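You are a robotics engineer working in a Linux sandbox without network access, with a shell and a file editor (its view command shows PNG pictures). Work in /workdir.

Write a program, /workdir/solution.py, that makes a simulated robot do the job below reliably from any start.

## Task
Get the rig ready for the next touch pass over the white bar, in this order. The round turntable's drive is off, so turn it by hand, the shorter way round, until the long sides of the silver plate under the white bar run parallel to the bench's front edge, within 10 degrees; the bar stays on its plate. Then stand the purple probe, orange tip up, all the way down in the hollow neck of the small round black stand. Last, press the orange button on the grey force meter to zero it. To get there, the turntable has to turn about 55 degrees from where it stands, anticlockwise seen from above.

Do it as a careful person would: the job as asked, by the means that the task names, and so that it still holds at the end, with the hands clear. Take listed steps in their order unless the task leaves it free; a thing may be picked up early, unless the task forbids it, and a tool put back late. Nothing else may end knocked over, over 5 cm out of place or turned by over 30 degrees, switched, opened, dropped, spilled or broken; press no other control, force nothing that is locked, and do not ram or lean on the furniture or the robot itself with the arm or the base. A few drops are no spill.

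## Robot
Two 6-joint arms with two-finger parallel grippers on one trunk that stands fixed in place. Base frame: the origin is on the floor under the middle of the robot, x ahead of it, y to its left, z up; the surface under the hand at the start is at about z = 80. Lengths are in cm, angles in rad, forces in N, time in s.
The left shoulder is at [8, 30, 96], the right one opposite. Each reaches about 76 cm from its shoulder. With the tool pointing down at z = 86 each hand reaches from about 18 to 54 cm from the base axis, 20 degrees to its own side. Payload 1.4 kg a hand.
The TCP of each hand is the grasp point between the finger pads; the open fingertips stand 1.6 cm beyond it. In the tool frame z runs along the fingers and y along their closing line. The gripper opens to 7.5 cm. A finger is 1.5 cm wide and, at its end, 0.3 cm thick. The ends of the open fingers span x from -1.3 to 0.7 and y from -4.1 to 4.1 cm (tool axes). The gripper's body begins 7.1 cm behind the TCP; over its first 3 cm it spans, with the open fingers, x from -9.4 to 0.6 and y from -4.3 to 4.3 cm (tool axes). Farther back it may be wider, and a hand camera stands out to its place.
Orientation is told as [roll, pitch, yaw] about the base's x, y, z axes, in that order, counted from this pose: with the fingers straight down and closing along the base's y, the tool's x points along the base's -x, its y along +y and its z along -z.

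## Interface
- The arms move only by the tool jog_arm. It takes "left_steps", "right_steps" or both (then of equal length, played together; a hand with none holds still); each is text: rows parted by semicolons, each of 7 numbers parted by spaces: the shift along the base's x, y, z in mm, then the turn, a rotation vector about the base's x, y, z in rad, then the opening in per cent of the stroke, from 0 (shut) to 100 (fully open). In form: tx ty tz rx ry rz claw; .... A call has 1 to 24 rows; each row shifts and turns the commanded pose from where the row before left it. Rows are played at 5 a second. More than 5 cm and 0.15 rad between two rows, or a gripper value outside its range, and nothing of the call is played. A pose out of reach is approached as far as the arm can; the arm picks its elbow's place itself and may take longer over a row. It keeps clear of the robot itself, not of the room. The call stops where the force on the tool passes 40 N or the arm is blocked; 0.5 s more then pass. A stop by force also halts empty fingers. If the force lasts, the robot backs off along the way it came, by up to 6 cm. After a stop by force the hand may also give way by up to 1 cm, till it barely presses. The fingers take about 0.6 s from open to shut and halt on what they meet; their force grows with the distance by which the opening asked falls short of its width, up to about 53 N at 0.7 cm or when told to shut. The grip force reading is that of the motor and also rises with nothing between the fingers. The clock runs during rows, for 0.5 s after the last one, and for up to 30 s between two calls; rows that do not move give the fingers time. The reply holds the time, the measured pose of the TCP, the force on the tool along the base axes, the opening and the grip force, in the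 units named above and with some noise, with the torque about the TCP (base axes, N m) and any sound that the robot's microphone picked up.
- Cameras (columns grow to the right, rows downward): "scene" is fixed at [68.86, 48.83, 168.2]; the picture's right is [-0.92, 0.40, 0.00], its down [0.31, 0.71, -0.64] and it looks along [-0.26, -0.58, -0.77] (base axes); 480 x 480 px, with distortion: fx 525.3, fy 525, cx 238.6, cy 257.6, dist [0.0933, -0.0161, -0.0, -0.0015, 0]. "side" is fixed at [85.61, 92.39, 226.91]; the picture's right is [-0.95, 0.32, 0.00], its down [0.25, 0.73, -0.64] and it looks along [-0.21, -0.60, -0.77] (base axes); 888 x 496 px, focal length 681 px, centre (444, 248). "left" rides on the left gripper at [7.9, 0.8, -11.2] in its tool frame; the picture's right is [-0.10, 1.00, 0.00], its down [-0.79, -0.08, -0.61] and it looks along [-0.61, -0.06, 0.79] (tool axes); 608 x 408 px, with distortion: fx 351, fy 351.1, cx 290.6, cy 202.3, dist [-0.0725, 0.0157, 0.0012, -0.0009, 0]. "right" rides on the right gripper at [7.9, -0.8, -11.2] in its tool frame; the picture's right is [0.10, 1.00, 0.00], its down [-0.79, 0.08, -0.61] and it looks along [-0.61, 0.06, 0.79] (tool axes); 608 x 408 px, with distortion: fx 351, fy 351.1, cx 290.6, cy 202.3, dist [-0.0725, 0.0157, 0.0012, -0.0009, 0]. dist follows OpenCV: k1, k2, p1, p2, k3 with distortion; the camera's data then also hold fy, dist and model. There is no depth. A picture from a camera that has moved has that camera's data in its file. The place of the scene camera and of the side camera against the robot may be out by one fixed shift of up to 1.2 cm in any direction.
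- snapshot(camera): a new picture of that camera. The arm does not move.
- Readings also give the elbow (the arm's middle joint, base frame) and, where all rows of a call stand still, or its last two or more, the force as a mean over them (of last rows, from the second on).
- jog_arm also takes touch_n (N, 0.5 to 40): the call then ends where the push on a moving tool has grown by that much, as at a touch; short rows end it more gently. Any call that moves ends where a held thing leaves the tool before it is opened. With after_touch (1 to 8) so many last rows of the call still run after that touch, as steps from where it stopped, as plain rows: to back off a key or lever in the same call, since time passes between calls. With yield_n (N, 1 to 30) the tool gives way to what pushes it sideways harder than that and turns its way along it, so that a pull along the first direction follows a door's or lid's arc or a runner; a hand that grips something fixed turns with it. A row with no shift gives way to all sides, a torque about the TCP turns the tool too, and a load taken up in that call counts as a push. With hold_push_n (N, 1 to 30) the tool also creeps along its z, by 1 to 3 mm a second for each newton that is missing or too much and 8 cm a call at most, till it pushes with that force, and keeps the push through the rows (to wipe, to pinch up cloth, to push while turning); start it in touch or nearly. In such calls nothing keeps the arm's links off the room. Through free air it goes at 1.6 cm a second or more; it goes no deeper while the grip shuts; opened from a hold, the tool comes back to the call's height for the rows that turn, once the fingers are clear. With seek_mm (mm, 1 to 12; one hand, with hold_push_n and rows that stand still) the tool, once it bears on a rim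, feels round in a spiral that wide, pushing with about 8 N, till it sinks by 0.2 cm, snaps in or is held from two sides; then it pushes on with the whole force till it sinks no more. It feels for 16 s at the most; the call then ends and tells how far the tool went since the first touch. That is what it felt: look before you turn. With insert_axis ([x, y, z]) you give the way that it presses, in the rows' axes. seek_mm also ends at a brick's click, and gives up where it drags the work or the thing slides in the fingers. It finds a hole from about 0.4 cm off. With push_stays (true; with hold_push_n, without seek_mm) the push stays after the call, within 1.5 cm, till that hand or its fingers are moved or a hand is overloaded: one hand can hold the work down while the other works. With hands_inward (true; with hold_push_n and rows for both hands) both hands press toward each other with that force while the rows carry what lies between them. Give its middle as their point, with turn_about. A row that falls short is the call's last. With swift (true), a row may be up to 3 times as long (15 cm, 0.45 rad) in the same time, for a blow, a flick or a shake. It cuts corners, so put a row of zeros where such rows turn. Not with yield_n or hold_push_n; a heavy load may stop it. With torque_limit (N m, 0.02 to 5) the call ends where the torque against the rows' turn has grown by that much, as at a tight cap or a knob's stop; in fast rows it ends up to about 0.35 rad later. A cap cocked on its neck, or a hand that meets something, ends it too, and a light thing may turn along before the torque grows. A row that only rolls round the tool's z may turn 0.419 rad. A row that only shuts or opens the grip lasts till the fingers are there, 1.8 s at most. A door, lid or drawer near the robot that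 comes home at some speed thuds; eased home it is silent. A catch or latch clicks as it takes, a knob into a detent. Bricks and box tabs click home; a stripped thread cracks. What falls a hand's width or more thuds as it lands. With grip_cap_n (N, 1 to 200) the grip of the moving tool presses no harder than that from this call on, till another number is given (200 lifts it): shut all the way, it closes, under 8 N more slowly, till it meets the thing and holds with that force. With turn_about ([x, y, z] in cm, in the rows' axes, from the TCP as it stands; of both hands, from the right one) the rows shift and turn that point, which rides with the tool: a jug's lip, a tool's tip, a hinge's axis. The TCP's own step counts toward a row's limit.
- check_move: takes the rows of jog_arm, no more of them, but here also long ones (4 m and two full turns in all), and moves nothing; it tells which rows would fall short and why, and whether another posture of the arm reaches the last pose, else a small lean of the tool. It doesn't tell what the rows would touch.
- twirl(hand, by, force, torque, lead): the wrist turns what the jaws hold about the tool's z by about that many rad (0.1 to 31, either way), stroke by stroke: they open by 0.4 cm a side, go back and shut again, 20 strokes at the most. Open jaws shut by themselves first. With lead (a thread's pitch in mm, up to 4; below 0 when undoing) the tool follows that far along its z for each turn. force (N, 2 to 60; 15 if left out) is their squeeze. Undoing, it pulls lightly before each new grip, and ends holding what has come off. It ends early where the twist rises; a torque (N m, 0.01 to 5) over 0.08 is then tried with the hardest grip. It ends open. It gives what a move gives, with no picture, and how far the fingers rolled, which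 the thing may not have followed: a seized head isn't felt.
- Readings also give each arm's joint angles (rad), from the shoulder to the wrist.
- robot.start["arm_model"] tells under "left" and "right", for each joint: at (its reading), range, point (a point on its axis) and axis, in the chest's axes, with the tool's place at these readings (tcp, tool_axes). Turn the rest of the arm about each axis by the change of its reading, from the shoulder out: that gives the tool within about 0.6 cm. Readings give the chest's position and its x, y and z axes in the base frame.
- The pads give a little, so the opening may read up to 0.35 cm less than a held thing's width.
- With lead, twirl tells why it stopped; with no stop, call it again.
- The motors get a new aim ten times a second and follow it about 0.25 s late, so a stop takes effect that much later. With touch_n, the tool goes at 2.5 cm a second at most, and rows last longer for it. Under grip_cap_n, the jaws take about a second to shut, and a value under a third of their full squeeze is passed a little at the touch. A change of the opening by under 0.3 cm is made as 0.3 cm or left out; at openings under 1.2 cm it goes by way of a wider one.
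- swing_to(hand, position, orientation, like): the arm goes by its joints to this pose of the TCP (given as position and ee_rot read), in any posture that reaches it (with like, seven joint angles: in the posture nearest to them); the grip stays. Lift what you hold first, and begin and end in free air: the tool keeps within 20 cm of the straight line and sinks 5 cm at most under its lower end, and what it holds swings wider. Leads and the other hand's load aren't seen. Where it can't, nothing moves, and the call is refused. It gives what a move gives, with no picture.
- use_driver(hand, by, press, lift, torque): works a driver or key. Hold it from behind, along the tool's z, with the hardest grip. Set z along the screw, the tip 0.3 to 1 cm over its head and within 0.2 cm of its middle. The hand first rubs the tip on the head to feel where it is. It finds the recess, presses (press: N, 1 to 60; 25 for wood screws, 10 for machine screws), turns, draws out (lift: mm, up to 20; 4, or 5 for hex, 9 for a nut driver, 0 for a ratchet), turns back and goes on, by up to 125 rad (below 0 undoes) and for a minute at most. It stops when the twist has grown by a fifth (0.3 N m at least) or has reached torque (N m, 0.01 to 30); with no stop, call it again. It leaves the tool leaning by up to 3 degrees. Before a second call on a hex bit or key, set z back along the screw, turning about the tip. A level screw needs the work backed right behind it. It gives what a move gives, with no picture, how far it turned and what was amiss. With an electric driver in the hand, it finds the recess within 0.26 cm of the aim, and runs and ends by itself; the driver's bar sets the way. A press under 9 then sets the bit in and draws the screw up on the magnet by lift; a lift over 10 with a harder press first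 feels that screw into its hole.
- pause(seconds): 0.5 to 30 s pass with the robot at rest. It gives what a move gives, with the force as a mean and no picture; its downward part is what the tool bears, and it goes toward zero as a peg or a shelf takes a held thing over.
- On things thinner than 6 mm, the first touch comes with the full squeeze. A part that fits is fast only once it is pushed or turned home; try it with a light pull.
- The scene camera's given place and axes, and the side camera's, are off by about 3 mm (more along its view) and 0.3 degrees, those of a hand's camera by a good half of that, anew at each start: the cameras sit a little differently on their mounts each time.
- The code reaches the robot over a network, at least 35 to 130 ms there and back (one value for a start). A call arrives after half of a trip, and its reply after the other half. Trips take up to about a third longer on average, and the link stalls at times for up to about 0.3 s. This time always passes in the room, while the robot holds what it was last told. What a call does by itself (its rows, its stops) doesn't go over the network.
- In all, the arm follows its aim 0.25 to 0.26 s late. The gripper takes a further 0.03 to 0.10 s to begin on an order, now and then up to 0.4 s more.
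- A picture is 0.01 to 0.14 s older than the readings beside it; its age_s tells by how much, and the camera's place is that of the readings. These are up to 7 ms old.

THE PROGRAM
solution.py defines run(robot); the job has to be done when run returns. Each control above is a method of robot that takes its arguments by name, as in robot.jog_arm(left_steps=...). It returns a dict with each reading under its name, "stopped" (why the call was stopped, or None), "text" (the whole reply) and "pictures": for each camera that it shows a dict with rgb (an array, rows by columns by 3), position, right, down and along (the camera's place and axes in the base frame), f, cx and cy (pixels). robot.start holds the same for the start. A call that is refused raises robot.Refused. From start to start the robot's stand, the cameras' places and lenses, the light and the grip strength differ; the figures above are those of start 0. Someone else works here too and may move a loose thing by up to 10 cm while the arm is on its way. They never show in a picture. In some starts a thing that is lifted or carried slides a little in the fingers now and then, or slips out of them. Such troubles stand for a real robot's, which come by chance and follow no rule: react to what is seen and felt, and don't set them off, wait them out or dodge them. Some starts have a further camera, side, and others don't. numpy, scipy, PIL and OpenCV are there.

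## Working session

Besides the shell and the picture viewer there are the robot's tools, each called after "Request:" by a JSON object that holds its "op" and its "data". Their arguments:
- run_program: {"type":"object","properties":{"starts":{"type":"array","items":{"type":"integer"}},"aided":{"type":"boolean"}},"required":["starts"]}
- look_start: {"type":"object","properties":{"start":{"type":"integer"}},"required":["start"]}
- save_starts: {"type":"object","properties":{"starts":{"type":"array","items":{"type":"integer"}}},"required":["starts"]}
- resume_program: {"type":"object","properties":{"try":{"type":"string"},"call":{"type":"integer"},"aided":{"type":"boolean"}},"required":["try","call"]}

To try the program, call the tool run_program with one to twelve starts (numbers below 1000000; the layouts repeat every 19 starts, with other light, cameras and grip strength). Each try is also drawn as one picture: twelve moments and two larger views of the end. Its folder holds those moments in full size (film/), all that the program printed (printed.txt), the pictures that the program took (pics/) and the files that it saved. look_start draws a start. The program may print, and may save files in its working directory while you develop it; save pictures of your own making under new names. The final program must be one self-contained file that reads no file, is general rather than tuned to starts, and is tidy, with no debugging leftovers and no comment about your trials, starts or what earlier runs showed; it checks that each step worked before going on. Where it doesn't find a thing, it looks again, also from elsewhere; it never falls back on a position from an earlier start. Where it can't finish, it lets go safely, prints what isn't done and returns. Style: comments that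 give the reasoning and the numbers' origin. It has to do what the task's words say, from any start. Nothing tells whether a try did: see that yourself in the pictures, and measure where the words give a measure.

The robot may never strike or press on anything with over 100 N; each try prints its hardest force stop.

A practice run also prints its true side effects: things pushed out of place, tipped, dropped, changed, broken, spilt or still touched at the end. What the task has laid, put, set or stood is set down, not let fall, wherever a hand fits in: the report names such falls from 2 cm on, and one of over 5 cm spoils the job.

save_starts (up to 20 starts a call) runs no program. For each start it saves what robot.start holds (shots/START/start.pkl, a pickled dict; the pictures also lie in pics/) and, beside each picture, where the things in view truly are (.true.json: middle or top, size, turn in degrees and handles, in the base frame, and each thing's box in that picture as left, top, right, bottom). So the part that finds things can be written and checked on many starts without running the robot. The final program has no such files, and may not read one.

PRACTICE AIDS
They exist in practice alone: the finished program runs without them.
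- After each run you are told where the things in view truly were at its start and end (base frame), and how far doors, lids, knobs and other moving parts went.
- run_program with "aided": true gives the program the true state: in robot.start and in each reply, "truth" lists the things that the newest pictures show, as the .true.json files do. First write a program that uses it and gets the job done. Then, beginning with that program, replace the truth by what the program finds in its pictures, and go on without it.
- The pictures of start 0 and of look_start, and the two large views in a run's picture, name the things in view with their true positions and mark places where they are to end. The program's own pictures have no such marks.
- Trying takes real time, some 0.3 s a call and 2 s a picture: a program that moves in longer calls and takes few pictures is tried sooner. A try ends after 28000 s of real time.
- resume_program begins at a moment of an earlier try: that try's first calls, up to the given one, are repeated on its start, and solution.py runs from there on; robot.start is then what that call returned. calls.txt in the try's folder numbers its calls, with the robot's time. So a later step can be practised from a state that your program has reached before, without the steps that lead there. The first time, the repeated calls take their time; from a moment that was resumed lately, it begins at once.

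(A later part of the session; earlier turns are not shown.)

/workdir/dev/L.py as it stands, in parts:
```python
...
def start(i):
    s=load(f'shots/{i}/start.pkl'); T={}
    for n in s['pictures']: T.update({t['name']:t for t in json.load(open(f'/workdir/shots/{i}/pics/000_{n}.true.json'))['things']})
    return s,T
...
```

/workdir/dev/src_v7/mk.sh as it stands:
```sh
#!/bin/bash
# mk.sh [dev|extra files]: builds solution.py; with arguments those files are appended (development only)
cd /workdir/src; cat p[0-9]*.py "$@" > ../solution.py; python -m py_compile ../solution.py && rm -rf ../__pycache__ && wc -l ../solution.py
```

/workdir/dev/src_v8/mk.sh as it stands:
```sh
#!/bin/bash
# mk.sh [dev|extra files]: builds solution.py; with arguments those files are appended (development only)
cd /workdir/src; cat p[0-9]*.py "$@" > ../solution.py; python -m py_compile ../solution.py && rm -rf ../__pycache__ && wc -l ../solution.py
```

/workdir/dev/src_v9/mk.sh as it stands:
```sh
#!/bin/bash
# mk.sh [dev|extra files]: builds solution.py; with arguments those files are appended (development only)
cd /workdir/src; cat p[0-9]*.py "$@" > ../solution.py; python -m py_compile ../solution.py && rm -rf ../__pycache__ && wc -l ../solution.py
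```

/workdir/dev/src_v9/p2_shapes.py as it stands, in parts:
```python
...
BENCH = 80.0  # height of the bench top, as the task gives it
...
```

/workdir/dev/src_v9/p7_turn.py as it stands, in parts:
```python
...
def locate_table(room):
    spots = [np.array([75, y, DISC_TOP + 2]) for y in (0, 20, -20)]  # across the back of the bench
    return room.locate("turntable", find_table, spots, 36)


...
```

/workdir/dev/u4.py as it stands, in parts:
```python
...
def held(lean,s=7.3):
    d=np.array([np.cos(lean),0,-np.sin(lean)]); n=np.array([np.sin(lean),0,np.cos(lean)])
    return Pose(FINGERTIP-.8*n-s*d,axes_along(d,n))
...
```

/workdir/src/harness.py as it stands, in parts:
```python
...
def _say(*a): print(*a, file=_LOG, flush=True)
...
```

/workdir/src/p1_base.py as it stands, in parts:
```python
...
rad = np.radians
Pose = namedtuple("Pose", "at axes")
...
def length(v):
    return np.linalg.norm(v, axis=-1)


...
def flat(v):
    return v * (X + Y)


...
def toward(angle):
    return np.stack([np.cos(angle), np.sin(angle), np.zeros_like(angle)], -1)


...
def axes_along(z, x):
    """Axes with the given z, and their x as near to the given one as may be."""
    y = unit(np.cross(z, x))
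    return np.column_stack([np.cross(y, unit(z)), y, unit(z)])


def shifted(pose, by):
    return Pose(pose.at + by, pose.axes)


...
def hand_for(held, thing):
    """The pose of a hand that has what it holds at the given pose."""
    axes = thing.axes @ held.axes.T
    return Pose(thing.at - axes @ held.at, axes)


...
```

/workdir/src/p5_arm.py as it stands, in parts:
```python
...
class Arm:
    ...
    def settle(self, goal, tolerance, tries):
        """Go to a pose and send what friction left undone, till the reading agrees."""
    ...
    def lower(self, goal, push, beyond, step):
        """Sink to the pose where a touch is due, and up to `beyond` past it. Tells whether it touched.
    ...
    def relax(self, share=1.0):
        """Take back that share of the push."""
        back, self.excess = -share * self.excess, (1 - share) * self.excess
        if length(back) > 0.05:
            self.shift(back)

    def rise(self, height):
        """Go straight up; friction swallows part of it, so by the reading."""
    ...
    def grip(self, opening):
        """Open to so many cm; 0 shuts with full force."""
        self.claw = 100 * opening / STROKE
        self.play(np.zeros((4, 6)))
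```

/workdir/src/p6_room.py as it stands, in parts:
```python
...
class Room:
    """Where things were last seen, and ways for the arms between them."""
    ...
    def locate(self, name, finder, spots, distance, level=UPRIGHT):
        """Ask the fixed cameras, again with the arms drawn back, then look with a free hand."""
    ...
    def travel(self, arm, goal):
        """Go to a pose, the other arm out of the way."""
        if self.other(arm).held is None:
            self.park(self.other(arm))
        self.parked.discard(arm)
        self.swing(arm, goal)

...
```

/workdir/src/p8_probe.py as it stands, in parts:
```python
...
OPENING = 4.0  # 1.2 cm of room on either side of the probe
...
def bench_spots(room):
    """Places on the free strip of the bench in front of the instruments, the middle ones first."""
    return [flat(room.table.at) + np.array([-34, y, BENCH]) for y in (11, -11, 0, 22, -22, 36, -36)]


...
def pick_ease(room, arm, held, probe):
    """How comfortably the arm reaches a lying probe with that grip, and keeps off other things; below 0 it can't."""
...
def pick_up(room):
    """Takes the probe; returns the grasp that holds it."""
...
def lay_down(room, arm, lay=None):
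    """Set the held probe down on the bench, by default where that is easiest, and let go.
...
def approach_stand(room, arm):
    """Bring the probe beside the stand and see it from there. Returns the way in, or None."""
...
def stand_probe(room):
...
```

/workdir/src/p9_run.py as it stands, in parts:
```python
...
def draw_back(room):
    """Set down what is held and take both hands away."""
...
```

```bash
cd /workdir; cat > src/x/e12.py <<'E'
def run(robot):
    rng = np.random.default_rng(int(robot.start['left_position'][1] * 100 + robot.start['right_position'][0] * 1000))
    room = Room(robot); room.table = locate_table(room); out = []
    def take():
        for _ in range(8):
            room.stand = room.locate("stand", find_stand, bench_spots(room), 28)
            try:
                arm, _, lay = pick_up(room)
                _say('RESULT picked', arm.name, 'relay' if lay else 'direct', arm.held.at)
                if lay: lay_down(room, arm, lay); continue
                with suppress(Slid):
                    if approach_stand(room, arm): return arm
                lay_down(room, arm)
            except Slipped: pass
    try:
        for k in range(3):
            arm = take(); st = room.stand.at; st = np.array([st[0], st[1], BENCH])
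            for _ in range(3000):
                a = rng.uniform(-np.pi, np.pi); al = toward(a)
                if k != 1:
                    sl = rad(rng.uniform(25, 33)); up = al * np.cos(sl) + Z * np.sin(sl)
                    low = st + .8 * Z - al * (1.3 + (4.7 + .8 * np.cos(sl)) / np.tan(sl) - .8 * np.sin(sl))
                    probe = Pose(low, axes_along(up, -Z)) if rng.random() < .6 else Pose(low + 14 * up, axes_along(-up, -Z))
                else:
                    mid = st + .8 * Z + rng.uniform(6, 10) * toward(rng.uniform(0, 2 * np.pi)); probe = Pose(mid - 7 * al, axes_along(al, -Z))
                    if not 1 < length(flat(mid + np.linspace(-7, 7, 29)[:, None] * al - st)).min() < 4.5: continue
                    probe = shifted(probe, .5 * Z)
                if pick_ease(room, arm, arm.held, probe) > .045: break
            else: out.append('none'); lay_down(room, arm); continue
            _say('RESULT put', probe.at - st, probe.axes[:, 2]); out.append('%s %.0f' % ('lean' if k != 1 else 'near', np.degrees(a)))
            try:
                g = hand_for(arm.held, probe); room.travel(arm, shifted(g, 8 * Z)); arm.settle(shifted(g, 2 * Z), .3, 3); arm.lower(g, .5, 1, .4); arm.relax(.5)
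                arm.held = None; arm.grip(OPENING); arm.rise(10)
            except Slipped: pass
            draw_back(room)
        stand_probe(room); out.append('ok')
    except Failed as e: out.append('FAILED %s' % e)
    print(*out)
    draw_back(room)
E
src/mk.sh harness.py x/e12.py
```

```text
1659 ../solution.py
```

Request:
{"op": "run_program", "data": {"starts": [500,501,504,503], "aided": true}}

```text
start 500: the program ran to its end; ended at 240 s after 170 calls; force stops 0; side effects: none; picture: runs/056_start500/film.png
truly, at the start (base frame, cm): turntable middle [80.2, 4.7, 90.9], turned to 35.0 degrees (shut 0.0, open 90.0); touch probe middle [43.6, 15.0, 80.8], turned -90.0 degrees; probe stand well top [50.0, -5.0, 80.8], turned -90.0 degrees; tare button middle [67.5, -26.3, 85.2], slid to -0.0 (shut 0.0, open 0.4); rubber tip middle [37.1, 15.0, 80.8], turned -90.0 degrees; log button middle [63.7, -28.5, 85.2], slid to -0.0 (shut 0.0, open 0.4); plus jog button middle [64.2, 32.3, 85.6], slid to -0.0 (shut 0.0, open 0.4); minus jog button middle [64.2, 36.3, 85.6], slid to -0.0 (shut 0.0, open 0.4); sweep button middle [64.2, 40.7, 85.6], slid to -0.0 (shut 0.0, open 0.4); unit dial middle [66.3, -35.3, 85.7], turned to -40.0 degrees (shut -40.0, open 40.0); clear button middle [67.5, -30.7, 85.2], slid to -0.0 (shut 0.0, open 0.4); meter switch middle [66.3, -21.7, 85.7], turned to 60.0 degrees (shut 0.0, open 60.0); probe stand middle [50.0, -5.0, 82.7], turned -90.0 degrees; home button middle [64.2, 44.7, 85.6], slid to -0.0 (shut 0.0, open 0.4); stop knob middle [69.3, 29.9, 87.9], slid to 0.0 (shut 0.0, open 0.8); 20 g test weight middle [64.0, -46.3, 81.9], turned -90.0 degrees
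truly, at the end (base frame, cm): turntable middle [80.2, 4.7, 90.9], turned to 35.0 degrees (shut 0.0, open 90.0); touch probe middle [49.9, -4.8, 87.2], turned 179.0 degrees; probe stand well top [50.0, -5.0, 80.8], turned -90.0 degrees; tare button middle [67.5, -26.3, 85.2], slid to -0.0 (shut 0.0, open 0.4); sweep button middle [64.2, 40.7, 85.6], slid to -0.0 (shut 0.0, open 0.4); home button middle [64.2, 44.7, 85.6], slid to -0.0 (shut 0.0, open 0.4); go button middle [64.2, 48.7, 85.6], slid to -0.0 (shut 0.0, open 0.4); minus jog button middle [64.2, 36.3, 85.6], slid to -0.0 (shut 0.0, open 0.4); plus jog button middle [64.2, 32.3, 85.6], slid to -0.0 (shut 0.0, open 0.4); 20 g test weight middle [64.0, -46.3, 81.9], turned -90.0 degrees; 50 g test weight middle [64.0, -49.1, 82.2], turned -90.0 degrees; 100 g test weight middle [64.0, -52.5, 82.6], turned -90.0 degrees; unit dial middle [66.3, -35.3, 85.7], turned to -40.0 degrees (shut -40.0, open 40.0); log button middle [63.7, -28.5, 85.2], slid to -0.0 (shut 0.0, open 0.4); weight block middle [64.0, -51.9, 80.8], turned -90.0 degrees; 200 g test weight middle [64.0, -56.5, 83.1], turned -90.0 degrees
truly, parts that move: turntable turns from 0 (shut) to 90 (open) degrees: 35 at the start, 35 to 35 on the way, 35 at the end; tare button slides from 0 (shut) to 4 (open) mm: -0 at the start, -0 to -0 on the way, -0 at the end; log button slides from 0 (shut) to 4 (open) mm: -0 at the start, -0 to -0 on the way, -0 at the end; plus jog button slides from 0 (shut) to 4 (open) mm: -0 at the start, -0 to -0 on the way, -0 at the end; minus jog button slides from 0 (shut) to 4 (open) mm: -0 at the start, -0 to -0 on the way, -0 at the end; sweep button slides from 0 (shut) to 4 (open) mm: -0 at the start, -0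 to -0 on the way, -0 at the end; unit dial turns from -40 (shut) to 40 (open) degrees: -40 at the start, -40 to -40 on the way, -40 at the end; clear button slides from 0 (shut) to 4 (open) mm: -0 at the start, -0 to -0 on the way, -0 at the end
none near -162 none ok

start 501: the program ran to its end; ended at 263 s after 175 calls; force stops 0; side effects: none; picture: runs/056_start501/film.png
truly, at the start (base frame, cm): turntable middle [75.2, 4.7, 90.9], turned to 35.0 degrees (shut 0.0, open 90.0); touch probe middle [38.6, 15.0, 80.8], turned -90.0 degrees; probe stand well top [45.0, -5.0, 80.8], turned -90.0 degrees; tare button middle [62.5, -26.3, 85.2], slid to -0.0 (shut 0.0, open 0.4); rubber tip middle [32.1, 15.0, 80.8], turned -90.0 degrees; log button middle [58.7, -28.5, 85.2], slid to -0.0 (shut 0.0, open 0.4); plus jog button middle [59.2, 32.3, 85.6], slid to -0.0 (shut 0.0, open 0.4); minus jog button middle [59.2, 36.3, 85.6], slid to -0.0 (shut 0.0, open 0.4); sweep button middle [59.2, 40.7, 85.6], slid to -0.0 (shut 0.0, open 0.4); unit dial middle [61.3, -35.3, 85.7], turned to -40.0 degrees (shut -40.0, open 40.0); clear button middle [62.5, -30.7, 85.2], slid to -0.0 (shut 0.0, open 0.4); meter switch middle [61.3, -21.7, 85.7], turned to 60.0 degrees (shut 0.0, open 60.0); home button middle [59.2, 44.7, 85.6], slid to -0.0 (shut 0.0, open 0.4); stop knob middle [64.3, 29.9, 87.9], slid to 0.0 (shut 0.0, open 0.8); 20 g test weight middle [59.0, -46.3, 81.9], turned -90.0 degrees; probe stand middle [45.0, -5.0, 82.7], turned -90.0 degrees
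truly, at the end (base frame, cm): turntable middle [75.2, 4.7, 90.9], turned to 35.0 degrees (shut 0.0, open 90.0); touch probe middle [44.9, -5.0, 87.2], turned 36.0 degrees; probe stand well top [44.9, -4.9, 80.8], turned -90.0 degrees; tare button middle [62.5, -26.3, 85.2], slid to -0.0 (shut 0.0, open 0.4); home button middle [59.2, 44.7, 85.6], slid to -0.0 (shut 0.0, open 0.4); sweep button middle [59.2, 40.7, 85.6], slid to -0.0 (shut 0.0, open 0.4); go button middle [59.2, 48.7, 85.6], slid to -0.0 (shut 0.0, open 0.4); minus jog button middle [59.2, 36.3, 85.6], slid to -0.0 (shut 0.0, open 0.4); plus jog button middle [59.2, 32.3, 85.6], slid to -0.0 (shut 0.0, open 0.4); 20 g test weight middle [59.0, -46.3, 81.9], turned -90.0 degrees; 50 g test weight middle [59.0, -49.1, 82.2], turned -90.0 degrees; unit dial middle [61.3, -35.3, 85.7], turned to -40.0 degrees (shut -40.0, open 40.0); 100 g test weight middle [59.0, -52.5, 82.6], turned -90.0 degrees; log button middle [58.7, -28.5, 85.2], slid to -0.0 (shut 0.0, open 0.4); speed dial middle [63.9, 42.3, 86.1], turned to 40.0 degrees (shut -40.0, open 40.0); weight block middle [59.0, -51.9, 80.8], turned -90.0 degrees
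truly, parts that move: turntable turns from 0 (shut) to 90 (open) degrees: 35 at the start, 35 to 35 on the way, 35 at the end; tare button slides from 0 (shut) to 4 (open) mm: -0 at the start, -0 to -0 on the way, -0 at the end; log button slides from 0 (shut) to 4 (open) mm: -0 at the start, -0 to -0 on the way, -0 at the end; plus jog button slides from 0 (shut) to 4 (open) mm: -0 at the start, -0 to -0 on the way, -0 at the end; minus jog button slides from 0 (shut) to 4 (open) mm: -0 at the start, -0 to -0 on the way, -0 at the end; sweep button slides from 0 (shut) to 4 (open) mm: -0 at the start, -0 to -0 on the way, -0 at the end; unit dial turns from -40 (shut) to 40 (open) degrees: -40 at the start, -40 to -40 on the way, -40 at the end; clear button slides from 0 (shut) to 4 (open) mm: -0 at the start, -0 to -0 on the way, -0 at the end
none near -87 none ok

start 504: the program ran to its end; ended at 251 s after 176 calls; force stops 0; side effects: none; picture: runs/056_start504/film.png
truly, at the start (base frame, cm): turntable middle [80.2, 4.7, 90.9], turned to 35.0 degrees (shut 0.0, open 90.0); touch probe middle [43.6, 15.0, 80.8], turned -90.0 degrees; probe stand well top [50.0, -5.0, 80.8], turned -90.0 degrees; tare button middle [67.5, -26.3, 85.2], slid to -0.0 (shut 0.0, open 0.4); rubber tip middle [37.1, 15.0, 80.8], turned -90.0 degrees; log button middle [63.7, -28.5, 85.2], slid to -0.0 (shut 0.0, open 0.4); plus jog button middle [64.2, 32.3, 85.6], slid to -0.0 (shut 0.0, open 0.4); minus jog button middle [64.2, 36.3, 85.6], slid to -0.0 (shut 0.0, open 0.4); sweep button middle [64.2, 40.7, 85.6], slid to -0.0 (shut 0.0, open 0.4); unit dial middle [66.3, -35.3, 85.7], turned to -40.0 degrees (shut -40.0, open 40.0); clear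 button middle [67.5, -30.7, 85.2], slid to -0.0 (shut 0.0, open 0.4); meter switch middle [66.3, -21.7, 85.7], turned to 60.0 degrees (shut 0.0, open 60.0); probe stand middle [50.0, -5.0, 82.7], turned -90.0 degrees; home button middle [64.2, 44.7, 85.6], slid to -0.0 (shut 0.0, open 0.4); stop knob middle [69.3, 29.9, 87.9], slid to 0.0 (shut 0.0, open 0.8); 20 g test weight middle [64.0, -46.3, 81.9], turned -90.0 degrees
truly, at the end (base frame, cm): turntable middle [80.2, 4.7, 90.9], turned to 35.0 degrees (shut 0.0, open 90.0); touch probe middle [49.7, -5.0, 87.2], turned 63.0 degrees; probe stand well top [49.8, -4.9, 80.8], turned -90.0 degrees; tare button middle [67.5, -26.3, 85.2], slid to -0.0 (shut 0.0, open 0.4); sweep button middle [64.2, 40.7, 85.6], slid to -0.0 (shut 0.0, open 0.4); home button middle [64.2, 44.7, 85.6], slid to -0.0 (shut 0.0, open 0.4); go button middle [64.2, 48.7, 85.6], slid to -0.0 (shut 0.0, open 0.4); minus jog button middle [64.2, 36.3, 85.6], slid to -0.0 (shut 0.0, open 0.4); plus jog button middle [64.2, 32.3, 85.6], slid to -0.0 (shut 0.0, open 0.4); 20 g test weight middle [64.0, -46.3, 81.9], turned -90.0 degrees; 50 g test weight middle [64.0, -49.1, 82.2], turned -90.0 degrees; 100 g test weight middle [64.0, -52.5, 82.6], turned -90.0 degrees; unit dial middle [66.3, -35.3, 85.7], turned to -40.0 degrees (shut -40.0, open 40.0); log button middle [63.7, -28.5, 85.2], slid to -0.0 (shut 0.0, open 0.4); weight block middle [64.0, -51.9, 80.8], turned -90.0 degrees; 200 g test weight middle [64.0, -56.5, 83.1], turned -90.0 degrees
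truly, parts that move: turntable turns from 0 (shut) to 90 (open) degrees: 35 at the start, 35 to 35 on the way, 35 at the end; tare button slides from 0 (shut) to 4 (open) mm: -0 at the start, -0 to -0 on the way, -0 at the end; log button slides from 0 (shut) to 4 (open) mm: -0 at the start, -0 to -0 on the way, -0 at the end; plus jog button slides from 0 (shut) to 4 (open) mm: -0 at the start, -0 to -0 on the way, -0 at the end; minus jog button slides from 0 (shut) to 4 (open) mm: -0 at the start, -0 to -0 on the way, -0 at the end; sweep button slides from 0 (shut) to 4 (open) mm: -0 at the start, -0 to -0 on the way, -0 at the end; unit dial turns from -40 (shut) to 40 (open) degrees: -40 at the start, -40 to -40 on the way, -40 at the end; clear button slides from 0 (shut) to 4 (open) mm: -0 at the start, -0 to -0 on the way, -0 at the end
none near 139 none ok

start 503: the program ran to its end; ended at 266 s after 179 calls; force stops 0; side effects: none; picture: runs/056_start503/film.png
truly, at the start (base frame, cm): turntable middle [75.2, 9.7, 90.9], turned to 35.0 degrees (shut 0.0, open 90.0); touch probe middle [38.6, 20.0, 80.8], turned -90.0 degrees; probe stand well top [45.0, 0.0, 80.8], turned -90.0 degrees; tare button middle [62.5, -21.3, 85.2], slid to -0.0 (shut 0.0, open 0.4); rubber tip middle [32.1, 20.0, 80.8], turned -90.0 degrees; log button middle [58.7, -23.5, 85.2], slid to -0.0 (shut 0.0, open 0.4); plus jog button middle [59.2, 37.3, 85.6], slid to -0.0 (shut 0.0, open 0.4); unit dial middle [61.3, -30.3, 85.7], turned to -40.0 degrees (shut -40.0, open 40.0); minus jog button middle [59.2, 41.3, 85.6], slid to -0.0 (shut 0.0, open 0.4); 20 g test weight middle [59.0, -41.3, 81.9], turned -90.0 degrees; clear button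 middle [62.5, -25.7, 85.2], slid to -0.0 (shut 0.0, open 0.4); 50 g test weight middle [59.0, -44.1, 82.2], turned -90.0 degrees; stop knob middle [64.3, 34.9, 87.9], slid to 0.0 (shut 0.0, open 0.8); sweep button middle [59.2, 45.7, 85.6], slid to -0.0 (shut 0.0, open 0.4); meter switch middle [61.3, -16.7, 85.7], turned to 60.0 degrees (shut 0.0, open 60.0); weight block middle [59.0, -46.9, 80.8], turned -90.0 degrees
truly, at the end (base frame, cm): turntable middle [75.2, 9.7, 90.9], turned to 35.0 degrees (shut 0.0, open 90.0); touch probe middle [45.0, 0.2, 87.2], turned 111.0 degrees; probe stand well top [44.9, 0.1, 80.8], turned -90.0 degrees; tare button middle [62.5, -21.3, 85.2], slid to -0.0 (shut 0.0, open 0.4); minus jog button middle [59.2, 41.3, 85.6], slid to -0.0 (shut 0.0, open 0.4); sweep button middle [59.2, 45.7, 85.6], slid to -0.0 (shut 0.0, open 0.4); plus jog button middle [59.2, 37.3, 85.6], slid to -0.0 (shut 0.0, open 0.4); home button middle [59.2, 49.7, 85.6], slid to -0.0 (shut 0.0, open 0.4); 50 g test weight middle [59.0, -44.1, 82.2], turned -90.0 degrees; 20 g test weight middle [59.0, -41.3, 81.9], turned -90.0 degrees; 100 g test weight middle [59.0, -47.5, 82.6], turned -90.0 degrees; 200 g test weight middle [59.0, -51.5, 83.1], turned -90.0 degrees; weight block middle [59.0, -46.9, 80.8], turned -90.0 degrees; go button middle [59.2, 53.7, 85.6], slid to -0.0 (shut 0.0, open 0.4); unit dial middle [61.3, -30.3, 85.7], turned to -40.0 degrees (shut -40.0, open 40.0); speed dial middle [63.9, 47.3, 86.1], turned to 40.0 degrees (shut -40.0, open 40.0)
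truly, parts that move: turntable turns from 0 (shut) to 90 (open) degrees: 35 at the start, 35 to 35 on the way, 35 at the end; tare button slides from 0 (shut) to 4 (open) mm: -0 at the start, -0 to -0 on the way, -0 at the end; log button slides from 0 (shut) to 4 (open) mm: -0 at the start, -0 to -0 on the way, -0 at the end; plus jog button slides from 0 (shut) to 4 (open) mm: -0 at the start, -0 to -0 on the way, -0 at the end; unit dial turns from -40 (shut) to 40 (open) degrees: -40 at the start, -40 to -40 on the way, -40 at the end; minus jog button slides from 0 (shut) to 4 (open) mm: -0 at the start, -0 to -0 on the way, -0 at the end; clear button slides from 0 (shut) to 4 (open) mm: -0 at the start, -0 to -0 on the way, -0 at the end; stop knob slides from 0 (shut) to 8 (open) mm: 0 at the start, 0 to 0 on the way, 0 at the end
none near 137 none ok
```

```bash
cd /workdir && ls && ls src dev && cat src/mk.sh && wc -l src/*.py && cp -r src dev/src_v10 && echo backed
```

```text
dev
kin0.py
pics
runs
shots
solution.py
src
start0
summ.py
v
dev:
L.py
base.py
cam.py
e1.py
e2.py
e3.py
e4.py
e5.py
fit.py
ins.py
lagview.py
lib0.py
mk.sh
mont.py
show.py
src_v1
src_v2
src_v3
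src_v4
src_v5
src_v6
src_v6b
src_v7
src_v8
src_v9
t1.py
t2.py
t3.py
t4.py
t5.py
t6.py
u1.py
u10.py
u11.py
u12.py
u13.py
u14.py
u15.py
u16.py
u17.py
u18.py
u19.py
u2.py
u20.py
u21.py
u22.py
u23.py
u24.py
u25.py
u26.py
u27.py
u28.py
u29.py
u3.py
u30.py
u31.py
u32.py
u33.py
u34.py
u35.py
u36.py
u4.py
u5.py
u6.py
u7.py
u8.py
u9.py

src:
harness.py
mk.sh
p1_base.py
p2_shapes.py
p3_view.py
p4_find.py
p5_arm.py
p6_room.py
p7_turn.py
p8_probe.py
p9_run.py
x
#!/bin/bash
# mk.sh [dev|extra files]: builds solution.py; with arguments those files are appended (development only)
cd /workdir/src; cat p[0-9]*.py "$@" > ../solution.py; python -m py_compile ../solution.py && rm -rf ../__pycache__ && wc -l ../solution.py
   68 src/harness.py
  103 src/p1_base.py
  159 src/p2_shapes.py
  151 src/p3_view.py
  184 src/p4_find.py
  236 src/p5_arm.py
  197 src/p6_room.py
  126 src/p7_turn.py
  307 src/p8_probe.py
   89 src/p9_run.py
 1620 total
backed
```

```bash
cd /workdir && cat src/p1_base.py src/p2_shapes.py src/p3_view.py
```

```text
"""Ready the touch rig: turn the turntable, stand the probe, zero the meter.

Things are found by fitting their outlines to a picture. The fixed cameras give
the rough places; the hand that does the work then looks for itself, because its
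readings are some degrees off but its camera and its fingers err together.
Lengths are in cm and angles in rad, in the robot's base frame.
"""
import itertools
from collections import namedtuple
from contextlib import suppress

import cv2
import numpy as np
from scipy.ndimage import map_coordinates, maximum_filter
from scipy.spatial.transform import Rotation

X, Y, Z = np.eye(3)
rad = np.radians
Pose = namedtuple("Pose", "at axes")


class Failed(Exception):
    """A step that cannot be finished; the text says why."""


# ---------------------------------------------------------------- geometry

def length(v):
    return np.linalg.norm(v, axis=-1)


def unit(v):
    return v / (length(v)[..., None] + 1e-12)


def flat(v):
    return v * (X + Y)


def turn(vector):
    return Rotation.from_rotvec(vector).as_matrix()


def about(axis, angle):
    """The rotation about one of the base's axes, given by its index."""
    c, s = np.cos(angle), np.sin(angle)
    i, j = (axis + 1) % 3, (axis + 2) % 3
    matrix = np.eye(3)
    matrix[i, i], matrix[i, j], matrix[j, i], matrix[j, j] = c, -s, s, c
    return matrix


def turn_between(a, b):
    """The rotation vector that takes axes a to axes b."""
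    return Rotation.from_matrix(b @ a.T).as_rotvec()


def heading(v):
    return np.arctan2(v[..., 1], v[..., 0])


def toward(angle):
    return np.stack([np.cos(angle), np.sin(angle), np.zeros_like(angle)], -1)


def wrap(angle, period=2 * np.pi):
    return (angle + period / 2) % period - period / 2


def axes_along(z, x):
    """Axes with the given z, and their x as near to the given one as may be."""
    y = unit(np.cross(z, x))
    return np.column_stack([np.cross(y, unit(z)), y, unit(z)])


def shifted(pose, by):
    return Pose(pose.at + by, pose.axes)


def compose(frame, pose):
    """A pose given in a frame, told in that frame's parent."""
    return Pose(frame.at + frame.axes @ pose.at, frame.axes @ pose.axes)


def relative(frame, pose):
    """A pose told in a frame's own axes."""
    return Pose((pose.at - frame.at) @ frame.axes, frame.axes.T @ pose.axes)


def hand_for(held, thing):
    """The pose of a hand that has what it holds at the given pose."""
    axes = thing.axes @ held.axes.T
    return Pose(thing.at - axes @ held.at, axes)


def grid(*ticks):
    return np.stack(np.meshgrid(*ticks, indexing="ij"), -1).astype(float)


def span(half, step):
    return np.arange(-int(half / step), int(half / step) + 1) * step


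# ---------------------------------------------------------------- the things
# Sizes of the rig's parts, from outlines fitted to close pictures.

BENCH = 80.0  # height of the bench top, as the task gives it
DISC_TOP, DISC_RADIUS = BENCH + 11.0, 10.4
PLATE_HALF = (6.0, 3.35)  # half length and half width of the plate and the bar's slab
PLATE_SHIFT = 2.2  # the plate lies this far to one side of the disc's middle
PLATE_LOW, SLAB_TOP, RIDGE_TOP = 2.5, 4.1, 5.95  # over the disc
RIDGE_HALF = (5.2, 0.7)
PROBE_LENGTH, PROBE_RADIUS = 14.0, 0.8
PURPLE_END, TIP_START = 9.25, 11.95  # from the probe's butt
BODY_RADIUS, TIP_RADIUS = 0.71, 0.79  # as they look: colours fade just inside the true edge
# Gripped here it hangs nearly balanced, and the fingers stay 1 cm over the stand's neck.
GRIP_POINT = 7.3
STAND_RADIUS, BRIM_TOP, NECK_FOOT = 3.4, 0.95, 1.4
NECK_RADIUS, MOUTH_RADIUS, STAND_TOP, WELL_FLOOR = 1.32, 0.93, 5.5, 0.8
WELL_DEPTH = STAND_TOP - WELL_FLOOR
BUTTON_TOP, BUTTON_RADIUS, BUTTON_HEIGHT = BENCH + 5.6, 0.85, 0.5

UPRIGHT, LYING, TINY = [0, 1], [2], []  # which of a thing's own axes can be seen to be level
GREY, CREAM, PURPLE, ORANGE = range(4)  # layers of a picture


class Outline:
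    """The edges of a thing as seen from `eye`, all in the thing's own frame.

    Each edge point has a normal, square to the line of sight, a picture layer
    and a sign: 1 where the layer rises outward, -1 where it falls, 0 for either.
    """

    def __init__(self, eye):
        self.eye = eye
        self.parts = []

    def add(self, points, tangent, outward, layer, sign):
        normals = unit(np.cross(tangent, points - self.eye))
        normals *= np.where(np.sum(normals * outward, -1, keepdims=True) < 0, -1, 1)
        self.parts.append((points, normals, np.full(len(points), layer), np.full(len(points), sign)))

    def arc(self, z, radius, first, last, count, layer, sign):
        """Part of a circle round the z axis; 0 degrees faces the eye."""
        out = toward(heading(self.eye) + rad(np.linspace(first, last, count)))
        self.add(radius * out + z * Z, np.cross(Z, out), out, layer, sign)

    def flanks(self, low, high, radius, count, layer, sign):
        """The two lines where the sight grazes a cylinder round the z axis."""
        graze = np.arccos(radius / max(length(flat(self.eye)), radius))
        for side in (1, -1):
            out = toward(heading(self.eye) + side * graze)
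            self.add(radius * out + np.linspace(low, high, count)[:, None] * Z, Z, out, layer, sign)

    def end(self, z, facing, radius, count, layer, sign):
        """The half of a cylinder's end that stands against the background."""
        middle = 180 if (self.eye[2] - z) * facing > 0 else 0
        self.arc(z, radius, middle - 70, middle + 70, count, layer, sign)

    def dome(self, z, radius, count, layer, sign):
        sight = unit(self.eye - z * Z)
        across = unit(np.cross(sight, Z))
        angle = rad(np.linspace(-80, 80, count))[:, None]
        out = np.cross(across, sight) * np.cos(angle) + across * np.sin(angle)
        self.add(z * Z + radius * out, np.cross(sight, out), out, layer, sign)

    def block(self, box, neighbour, layer, sign):
        """A box's silhouette, without the parts that overlap a neighbouring box."""
        middle, half = box
        for axis, a, b in itertools.product(range(3), (1, -1), (1, -1)):
            along, first, second = np.roll(np.eye(3), -axis, 0) * [[1], [a], [b]]
            edge = middle + (first + second) * half
            if ((self.eye - edge) @ first > 0) != ((self.eye - edge) @ second > 0):
                count = int(np.ceil(1.6 * half[axis]))
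                points = edge + ((np.arange(count) * 2 + 1) / count - 1)[:, None] * along * half
                points = points[~pierces(points, self.eye - points, neighbour)]
                self.add(points, along, first + second, layer, sign)

    def arrays(self):
        return [np.concatenate(part) for part in zip(*self.parts)]


def pierces(points, directions, box):
    """Whether the endless lines through the points pass through a box."""
    middle, half = box
    cuts = [(middle + side * (half + 0.02) - points) / (directions + 1e-9) for side in (1, -1)]
    return np.minimum(*cuts).max(-1) < np.maximum(*cuts).min(-1)


def table_shape(eye):
    """Origin in the middle of the disc's top, x along the plate, y to the bare half."""
    shape = Outline(eye)
    slab, ridge = ((np.array([0, -PLATE_SHIFT, (low + top) / 2]), np.array([*half, (top - low) / 2]))
                   for half, low, top in ((PLATE_HALF, PLATE_LOW, SLAB_TOP), (RIDGE_HALF, SLAB_TOP, RIDGE_TOP)))
    shape.block(slab, ridge, CREAM, -1)
    shape.block(ridge, slab, CREAM, -1)
    # The ridge's shaded flank still shows where glare turns the disc as white as the bar.
    near = Y if eye[1] > -PLATE_SHIFT else -Y
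    crest = ridge[0] + (np.linspace(-0.85, 0.85, 8)[:, None] * X + near + Z) * ridge[1]
    shape.add(crest, X, near, GREY, 0)
    shape.arc(0, DISC_RADIUS, -120, 120, 30, GREY, 0)
    return shape.arrays()


def stand_shape(eye):
    """Origin in the middle of the foot. Walls are darker than what lies around them."""
    shape = Outline(eye)
    n = 18 if length(eye) < 45 else 6  # a point every two pixels or so
    shape.arc(0, STAND_RADIUS, -65, 65, 2 * n, GREY, 1)
    shape.arc(BRIM_TOP, STAND_RADIUS, -65, 65, 2 * n, GREY, -1)
    shape.arc(BRIM_TOP, STAND_RADIUS, 85, 140, n, GREY, 0)
    shape.arc(BRIM_TOP, STAND_RADIUS, -140, -85, n, GREY, 0)
    shape.arc(NECK_FOOT, NECK_RADIUS, -70, 70, n, GREY, 1)
    shape.flanks(NECK_FOOT + 0.3, STAND_TOP - 0.6, NECK_RADIUS, n, GREY, 1)
    shape.arc(STAND_TOP, MOUTH_RADIUS, -170, 170, 3 * n, GREY, 1)
    return shape.arrays()


def mouth_shape(eye):
    """The stand from right above. Its flanks are left out: the fingers' edges would pass for them."""
    shape = Outline(eye)
    shape.arc(0, STAND_RADIUS, -65, 65, 36, GREY, 1)
    shape.arc(BRIM_TOP, STAND_RADIUS, -65, 65, 36, GREY, -1)
    shape.arc(BRIM_TOP, STAND_RADIUS, 85, 275, 52, GREY, 0)
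    shape.arc(NECK_FOOT, NECK_RADIUS, -70, 70, 18, GREY, 1)
    shape.arc(STAND_TOP, MOUTH_RADIUS, -170, 170, 54, GREY, 1)
    return shape.arrays()


def neck_shape(eye):
    """What shows of the stand between the fingers while the probe fills its mouth."""
    shape = Outline(eye)
    shape.arc(BRIM_TOP, STAND_RADIUS, -45, 45, 31, GREY, -1)
    shape.arc(NECK_FOOT, NECK_RADIUS, -60, 60, 21, GREY, 1)
    return shape.arrays()


def probe_shape(eye, sunk=0):
    """Origin in the butt, z toward the orange tip; the first `sunk` cm are hidden."""
    shape = Outline(eye)
    shape.flanks(sunk + 0.4, PURPLE_END - 0.3, BODY_RADIUS, 14, PURPLE, -1)
    if not sunk:
        shape.end(0, -1, BODY_RADIUS, 9, PURPLE, -1)
    shape.end(TIP_START, -1, TIP_RADIUS, 7, ORANGE, -1)
    shape.flanks(TIP_START + 0.2, PROBE_LENGTH - TIP_RADIUS, TIP_RADIUS, 4, ORANGE, -1)
    shape.dome(PROBE_LENGTH - TIP_RADIUS, TIP_RADIUS, 9, ORANGE, -1)
    return shape.arrays()


def seated_probe_shape(eye):
    return probe_shape(eye, sunk=WELL_DEPTH)


def button_shape(eye):
    """Origin in the middle of the button's top."""
    shape = Outline(eye)
    shape.end(0, 1, BUTTON_RADIUS, 12, ORANGE, -1)
    shape.end(-BUTTON_HEIGHT, -1, BUTTON_RADIUS, 12, ORANGE, -1)
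    shape.flanks(-0.8 * BUTTON_HEIGHT, -0.2 * BUTTON_HEIGHT, BUTTON_RADIUS, 3, ORANGE, -1)
    return shape.arrays()


# ---------------------------------------------------------------- pictures

Match = namedtuple("Match", "pose hits seen total")  # edge points found, in view, in all


def camera_pose(picture):
    u, _, vt = np.linalg.svd(np.column_stack([picture[k] for k in ("right", "down", "along")]))
    return Pose(np.array(picture["position"], float), u @ vt)  # the given axes are rounded, so square them up


class View:
    """One picture and its camera."""

    def __init__(self, picture, camera, on_hand):
        self.eye, self.axes = camera
        self.on_hand = on_hand
        self.focal = np.array([picture["f"], picture.get("fy", picture["f"])], float)
        self.centre = np.array([picture["cx"], picture["cy"]], float)
        self.dist = np.array(picture.get("dist", np.zeros(5)), float)
        self.rgb = cv2.GaussianBlur(np.asarray(picture["rgb"], np.float32), (0, 0), 0.7)
        r, g, b = np.moveaxis(self.rgb, -1, 0)
        # Logarithms give edges in the shade as much weight as bright ones.
        grey = 60 * np.log((r + g + b) / 3 + 8)
        purple = 120 * np.log(((r + b) / 2 + 20) / (g + 20))
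        self.layers = np.stack([grey, grey + 0.6 * (r - b), purple, r - b])
        self.clear = np.zeros(r.shape, np.uint8)
        self.clear[3:-3, 3:-3] = 1

    def hide(self, points):
        """Leave out what lies behind the hull of these points."""
        cv2.fillConvexPoly(self.clear, cv2.convexHull(np.round(self.project(points)).astype(np.int32)), 0)

    def project(self, points):
        local = (points - self.eye) @ self.axes
        depth = np.maximum(local[..., 2], 1e-3)
        # Far outside the picture the lens model means nothing, so hold it there.
        x, y = (np.clip(local[..., i] / depth, -1.6, 1.6) for i in (0, 1))
        k1, k2, p1, p2, k3 = self.dist
        r2 = x * x + y * y
        gain = 1 + r2 * (k1 + r2 * (k2 + r2 * k3))
        bent = np.stack([x * gain + 2 * p1 * x * y + p2 * (r2 + 2 * x * x),
                         y * gain + 2 * p2 * x * y + p1 * (r2 + 2 * y * y)], -1)
        return bent * self.focal + self.centre

    def ray(self, pixels):
        matrix = np.vstack([np.column_stack([np.diag(self.focal), self.centre]), Z])
        plain = cv2.undistortPoints(np.reshape(pixels, (-1, 1, 2)).astype(float), matrix, self.dist)
        rays = np.column_stack([plain[:, 0], np.ones(len(plain))]) @ self.axes.T
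        return unit(rays).reshape(np.shape(pixels)[:-1] + (3,))

    def at_height(self, pixels, z):
        rays = self.ray(pixels)
        return self.eye + rays * ((z - self.eye[2]) / np.minimum(rays[..., 2:], -1e-3))

    def shows(self, points):
        u, v = np.moveaxis(np.round(self.project(points)).astype(int), -1, 0)
        rows, columns = self.clear.shape
        return self.clear[np.clip(v, 0, rows - 1), np.clip(u, 0, columns - 1)] > 0

    def sample(self, points, layers):
        u, v = np.moveaxis(self.project(points), -1, 0)
        return map_coordinates(self.layers, [layers + 0 * u, v, u], order=1, mode="nearest")

    def edges(self, shape, pose):
        """A shape's outline in the base frame; the normals are one pixel long."""
        points, normals, layers, signs = shape((self.eye - pose.at) @ pose.axes)
        points = pose.at + points @ pose.axes.T
        pixel = np.maximum((points - self.eye) @ self.axes[:, 2:], 1) / self.focal[0]
        return points, normals @ pose.axes.T * pixel, layers, signs

    def pixel(self, at):
        """The size in cm of a pixel at that place."""
        return length(at - self.eye) / self.focal[0]

    def sweep(self, shape, places, axes, reach, enough):
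        """How well a shape fits at each place: 1 where each edge steps by `enough`.

        The picture is read `reach` cm to either side of each edge.
        """
        scores = np.zeros(places.shape[:-1])
        if not scores.size:
            return scores
        # An outline hardly changes within a few degrees of view, so share it.
        cell = 0.25 * length(places - self.eye).min()
        cells = np.round(places / cell) @ [1e4, 1e2, 1]
        for index in np.unique(cells):
            group = places[cells == index]
            anchor = group.mean(0)
            edges = self.edges(shape, Pose(anchor, axes))
            points, normals, layers, signs = (part[::len(part) // 100 + 1] for part in edges)
            points = points + (group - anchor)[:, None]
            normals = normals * max(1.3, reach / self.pixel(anchor))
            step = self.sample(points + normals, layers) - self.sample(points - normals, layers)
            # An edge of either sign also answers to grain, so it starts from below zero.
            vote = np.where(signs == 0, np.abs(step) / enough - 0.3, step * signs / enough)
            scores[cells == index] = np.mean(np.clip(vote, -1, 1) * self.shows(points), -1)
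        return scores

    def fit(self, shape, guess, slack, reach):
        """Pull a shape's outline onto the picture's edges.

        `slack` says how far the guess may be out, along and about the base's
        axes. Edges are sought within `reach` cm at first, then ever nearer.
        """
        pose, stiffness = guess, np.asarray(slack, float) ** -2
        for width in np.geomspace(np.clip(reach / self.pixel(guess.at), 3, 20), 2.5, 7):
            points, normals, layers, signs = self.edges(shape, pose)
            offset, strength = self.nearest_edges(points, normals, layers, signs, width)
            seen = self.shows(points)
            trust = np.clip((strength - 3) / 6, 0, 1) * seen  # grain makes steps of about 3
            slope = normals / np.sum(normals ** 2, -1, keepdims=True)
            slope = np.column_stack([slope, np.cross(points - pose.at, slope)])
            pull = stiffness * np.r_[guess.at - pose.at, turn_between(pose.axes, guess.axes)]
            move = np.zeros(6)
            for scale in np.maximum(width / np.arange(1, 6), 0.6):
                weight = trust / (1 + ((offset - slope @ move) / scale) ** 2) ** 2 / max(0.7, width / 4) ** 2
                move = np.linalg.solve(slope.T @ (weight[:, None] * slope) + np.diag(stiffness),
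                                       slope.T @ (weight * offset) + pull)
            pose = Pose(pose.at + move[:3], turn(move[3:]) @ pose.axes)
        hits = (trust > 0.3) & (np.abs(offset - slope @ move) < 1)
        return Match(pose, hits.sum(), seen.sum(), len(seen))

    def nearest_edges(self, points, normals, layers, signs, width):
        """Offset in pixels and height of the best step along each normal."""
        ticks = span(width + 1, 0.5)
        along = np.cross(unit(points - self.eye), normals)
        line = points[:, None] + ticks[:, None] * normals[:, None]
        profile = np.mean([self.sample(line + k * along[:, None], layers[:, None]) for k in (-1.5, 0, 1.5)], 0)
        step, ticks = profile[:, 4:] - profile[:, :-4], ticks[2:-2]
        step = np.where(signs[:, None] == 0, np.abs(step), step * signs[:, None])
        best = np.argmax(step * (1 - 0.4 * (ticks / width) ** 2), 1)
        inner = np.clip(best, 1, len(ticks) - 2)
        a, b, c = (step[np.arange(len(step)), inner + k] for k in (-1, 0, 1))
        between = np.clip(0.5 * (a - c) / np.minimum(a - 2 * b + c, -1e-6), -1, 1)
        return ticks[inner] + 0.5 * between, np.where(best == inner, b, 0)

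    def patches(self, hue_from, hue_to, saturation):
        """The pixel sets of one colour, largest first; hues are in degrees."""
        hue, sat, value = np.moveaxis(cv2.cvtColor(self.rgb, cv2.COLOR_RGB2HSV), -1, 0)
        mask = (hue > hue_from) & (hue < hue_to) & (sat > saturation) & (sat * value > 18) & (self.clear > 0)
        count, labels, stats, _ = cv2.connectedComponentsWithStats(mask.astype(np.uint8))
        order = sorted(range(1, count), key=lambda i: -stats[i, cv2.CC_STAT_AREA])
        return [np.argwhere(labels == i)[:, ::-1] for i in order[:25] if stats[i, cv2.CC_STAT_AREA] >= 6]


def peaks(scores, count):
    """Indices of the highest local maxima."""
    tops = np.argwhere(scores == maximum_filter(scores, 5))
    return [tuple(i) for i in tops[np.argsort(-scores[tuple(tops.T)])[:count]]]
```

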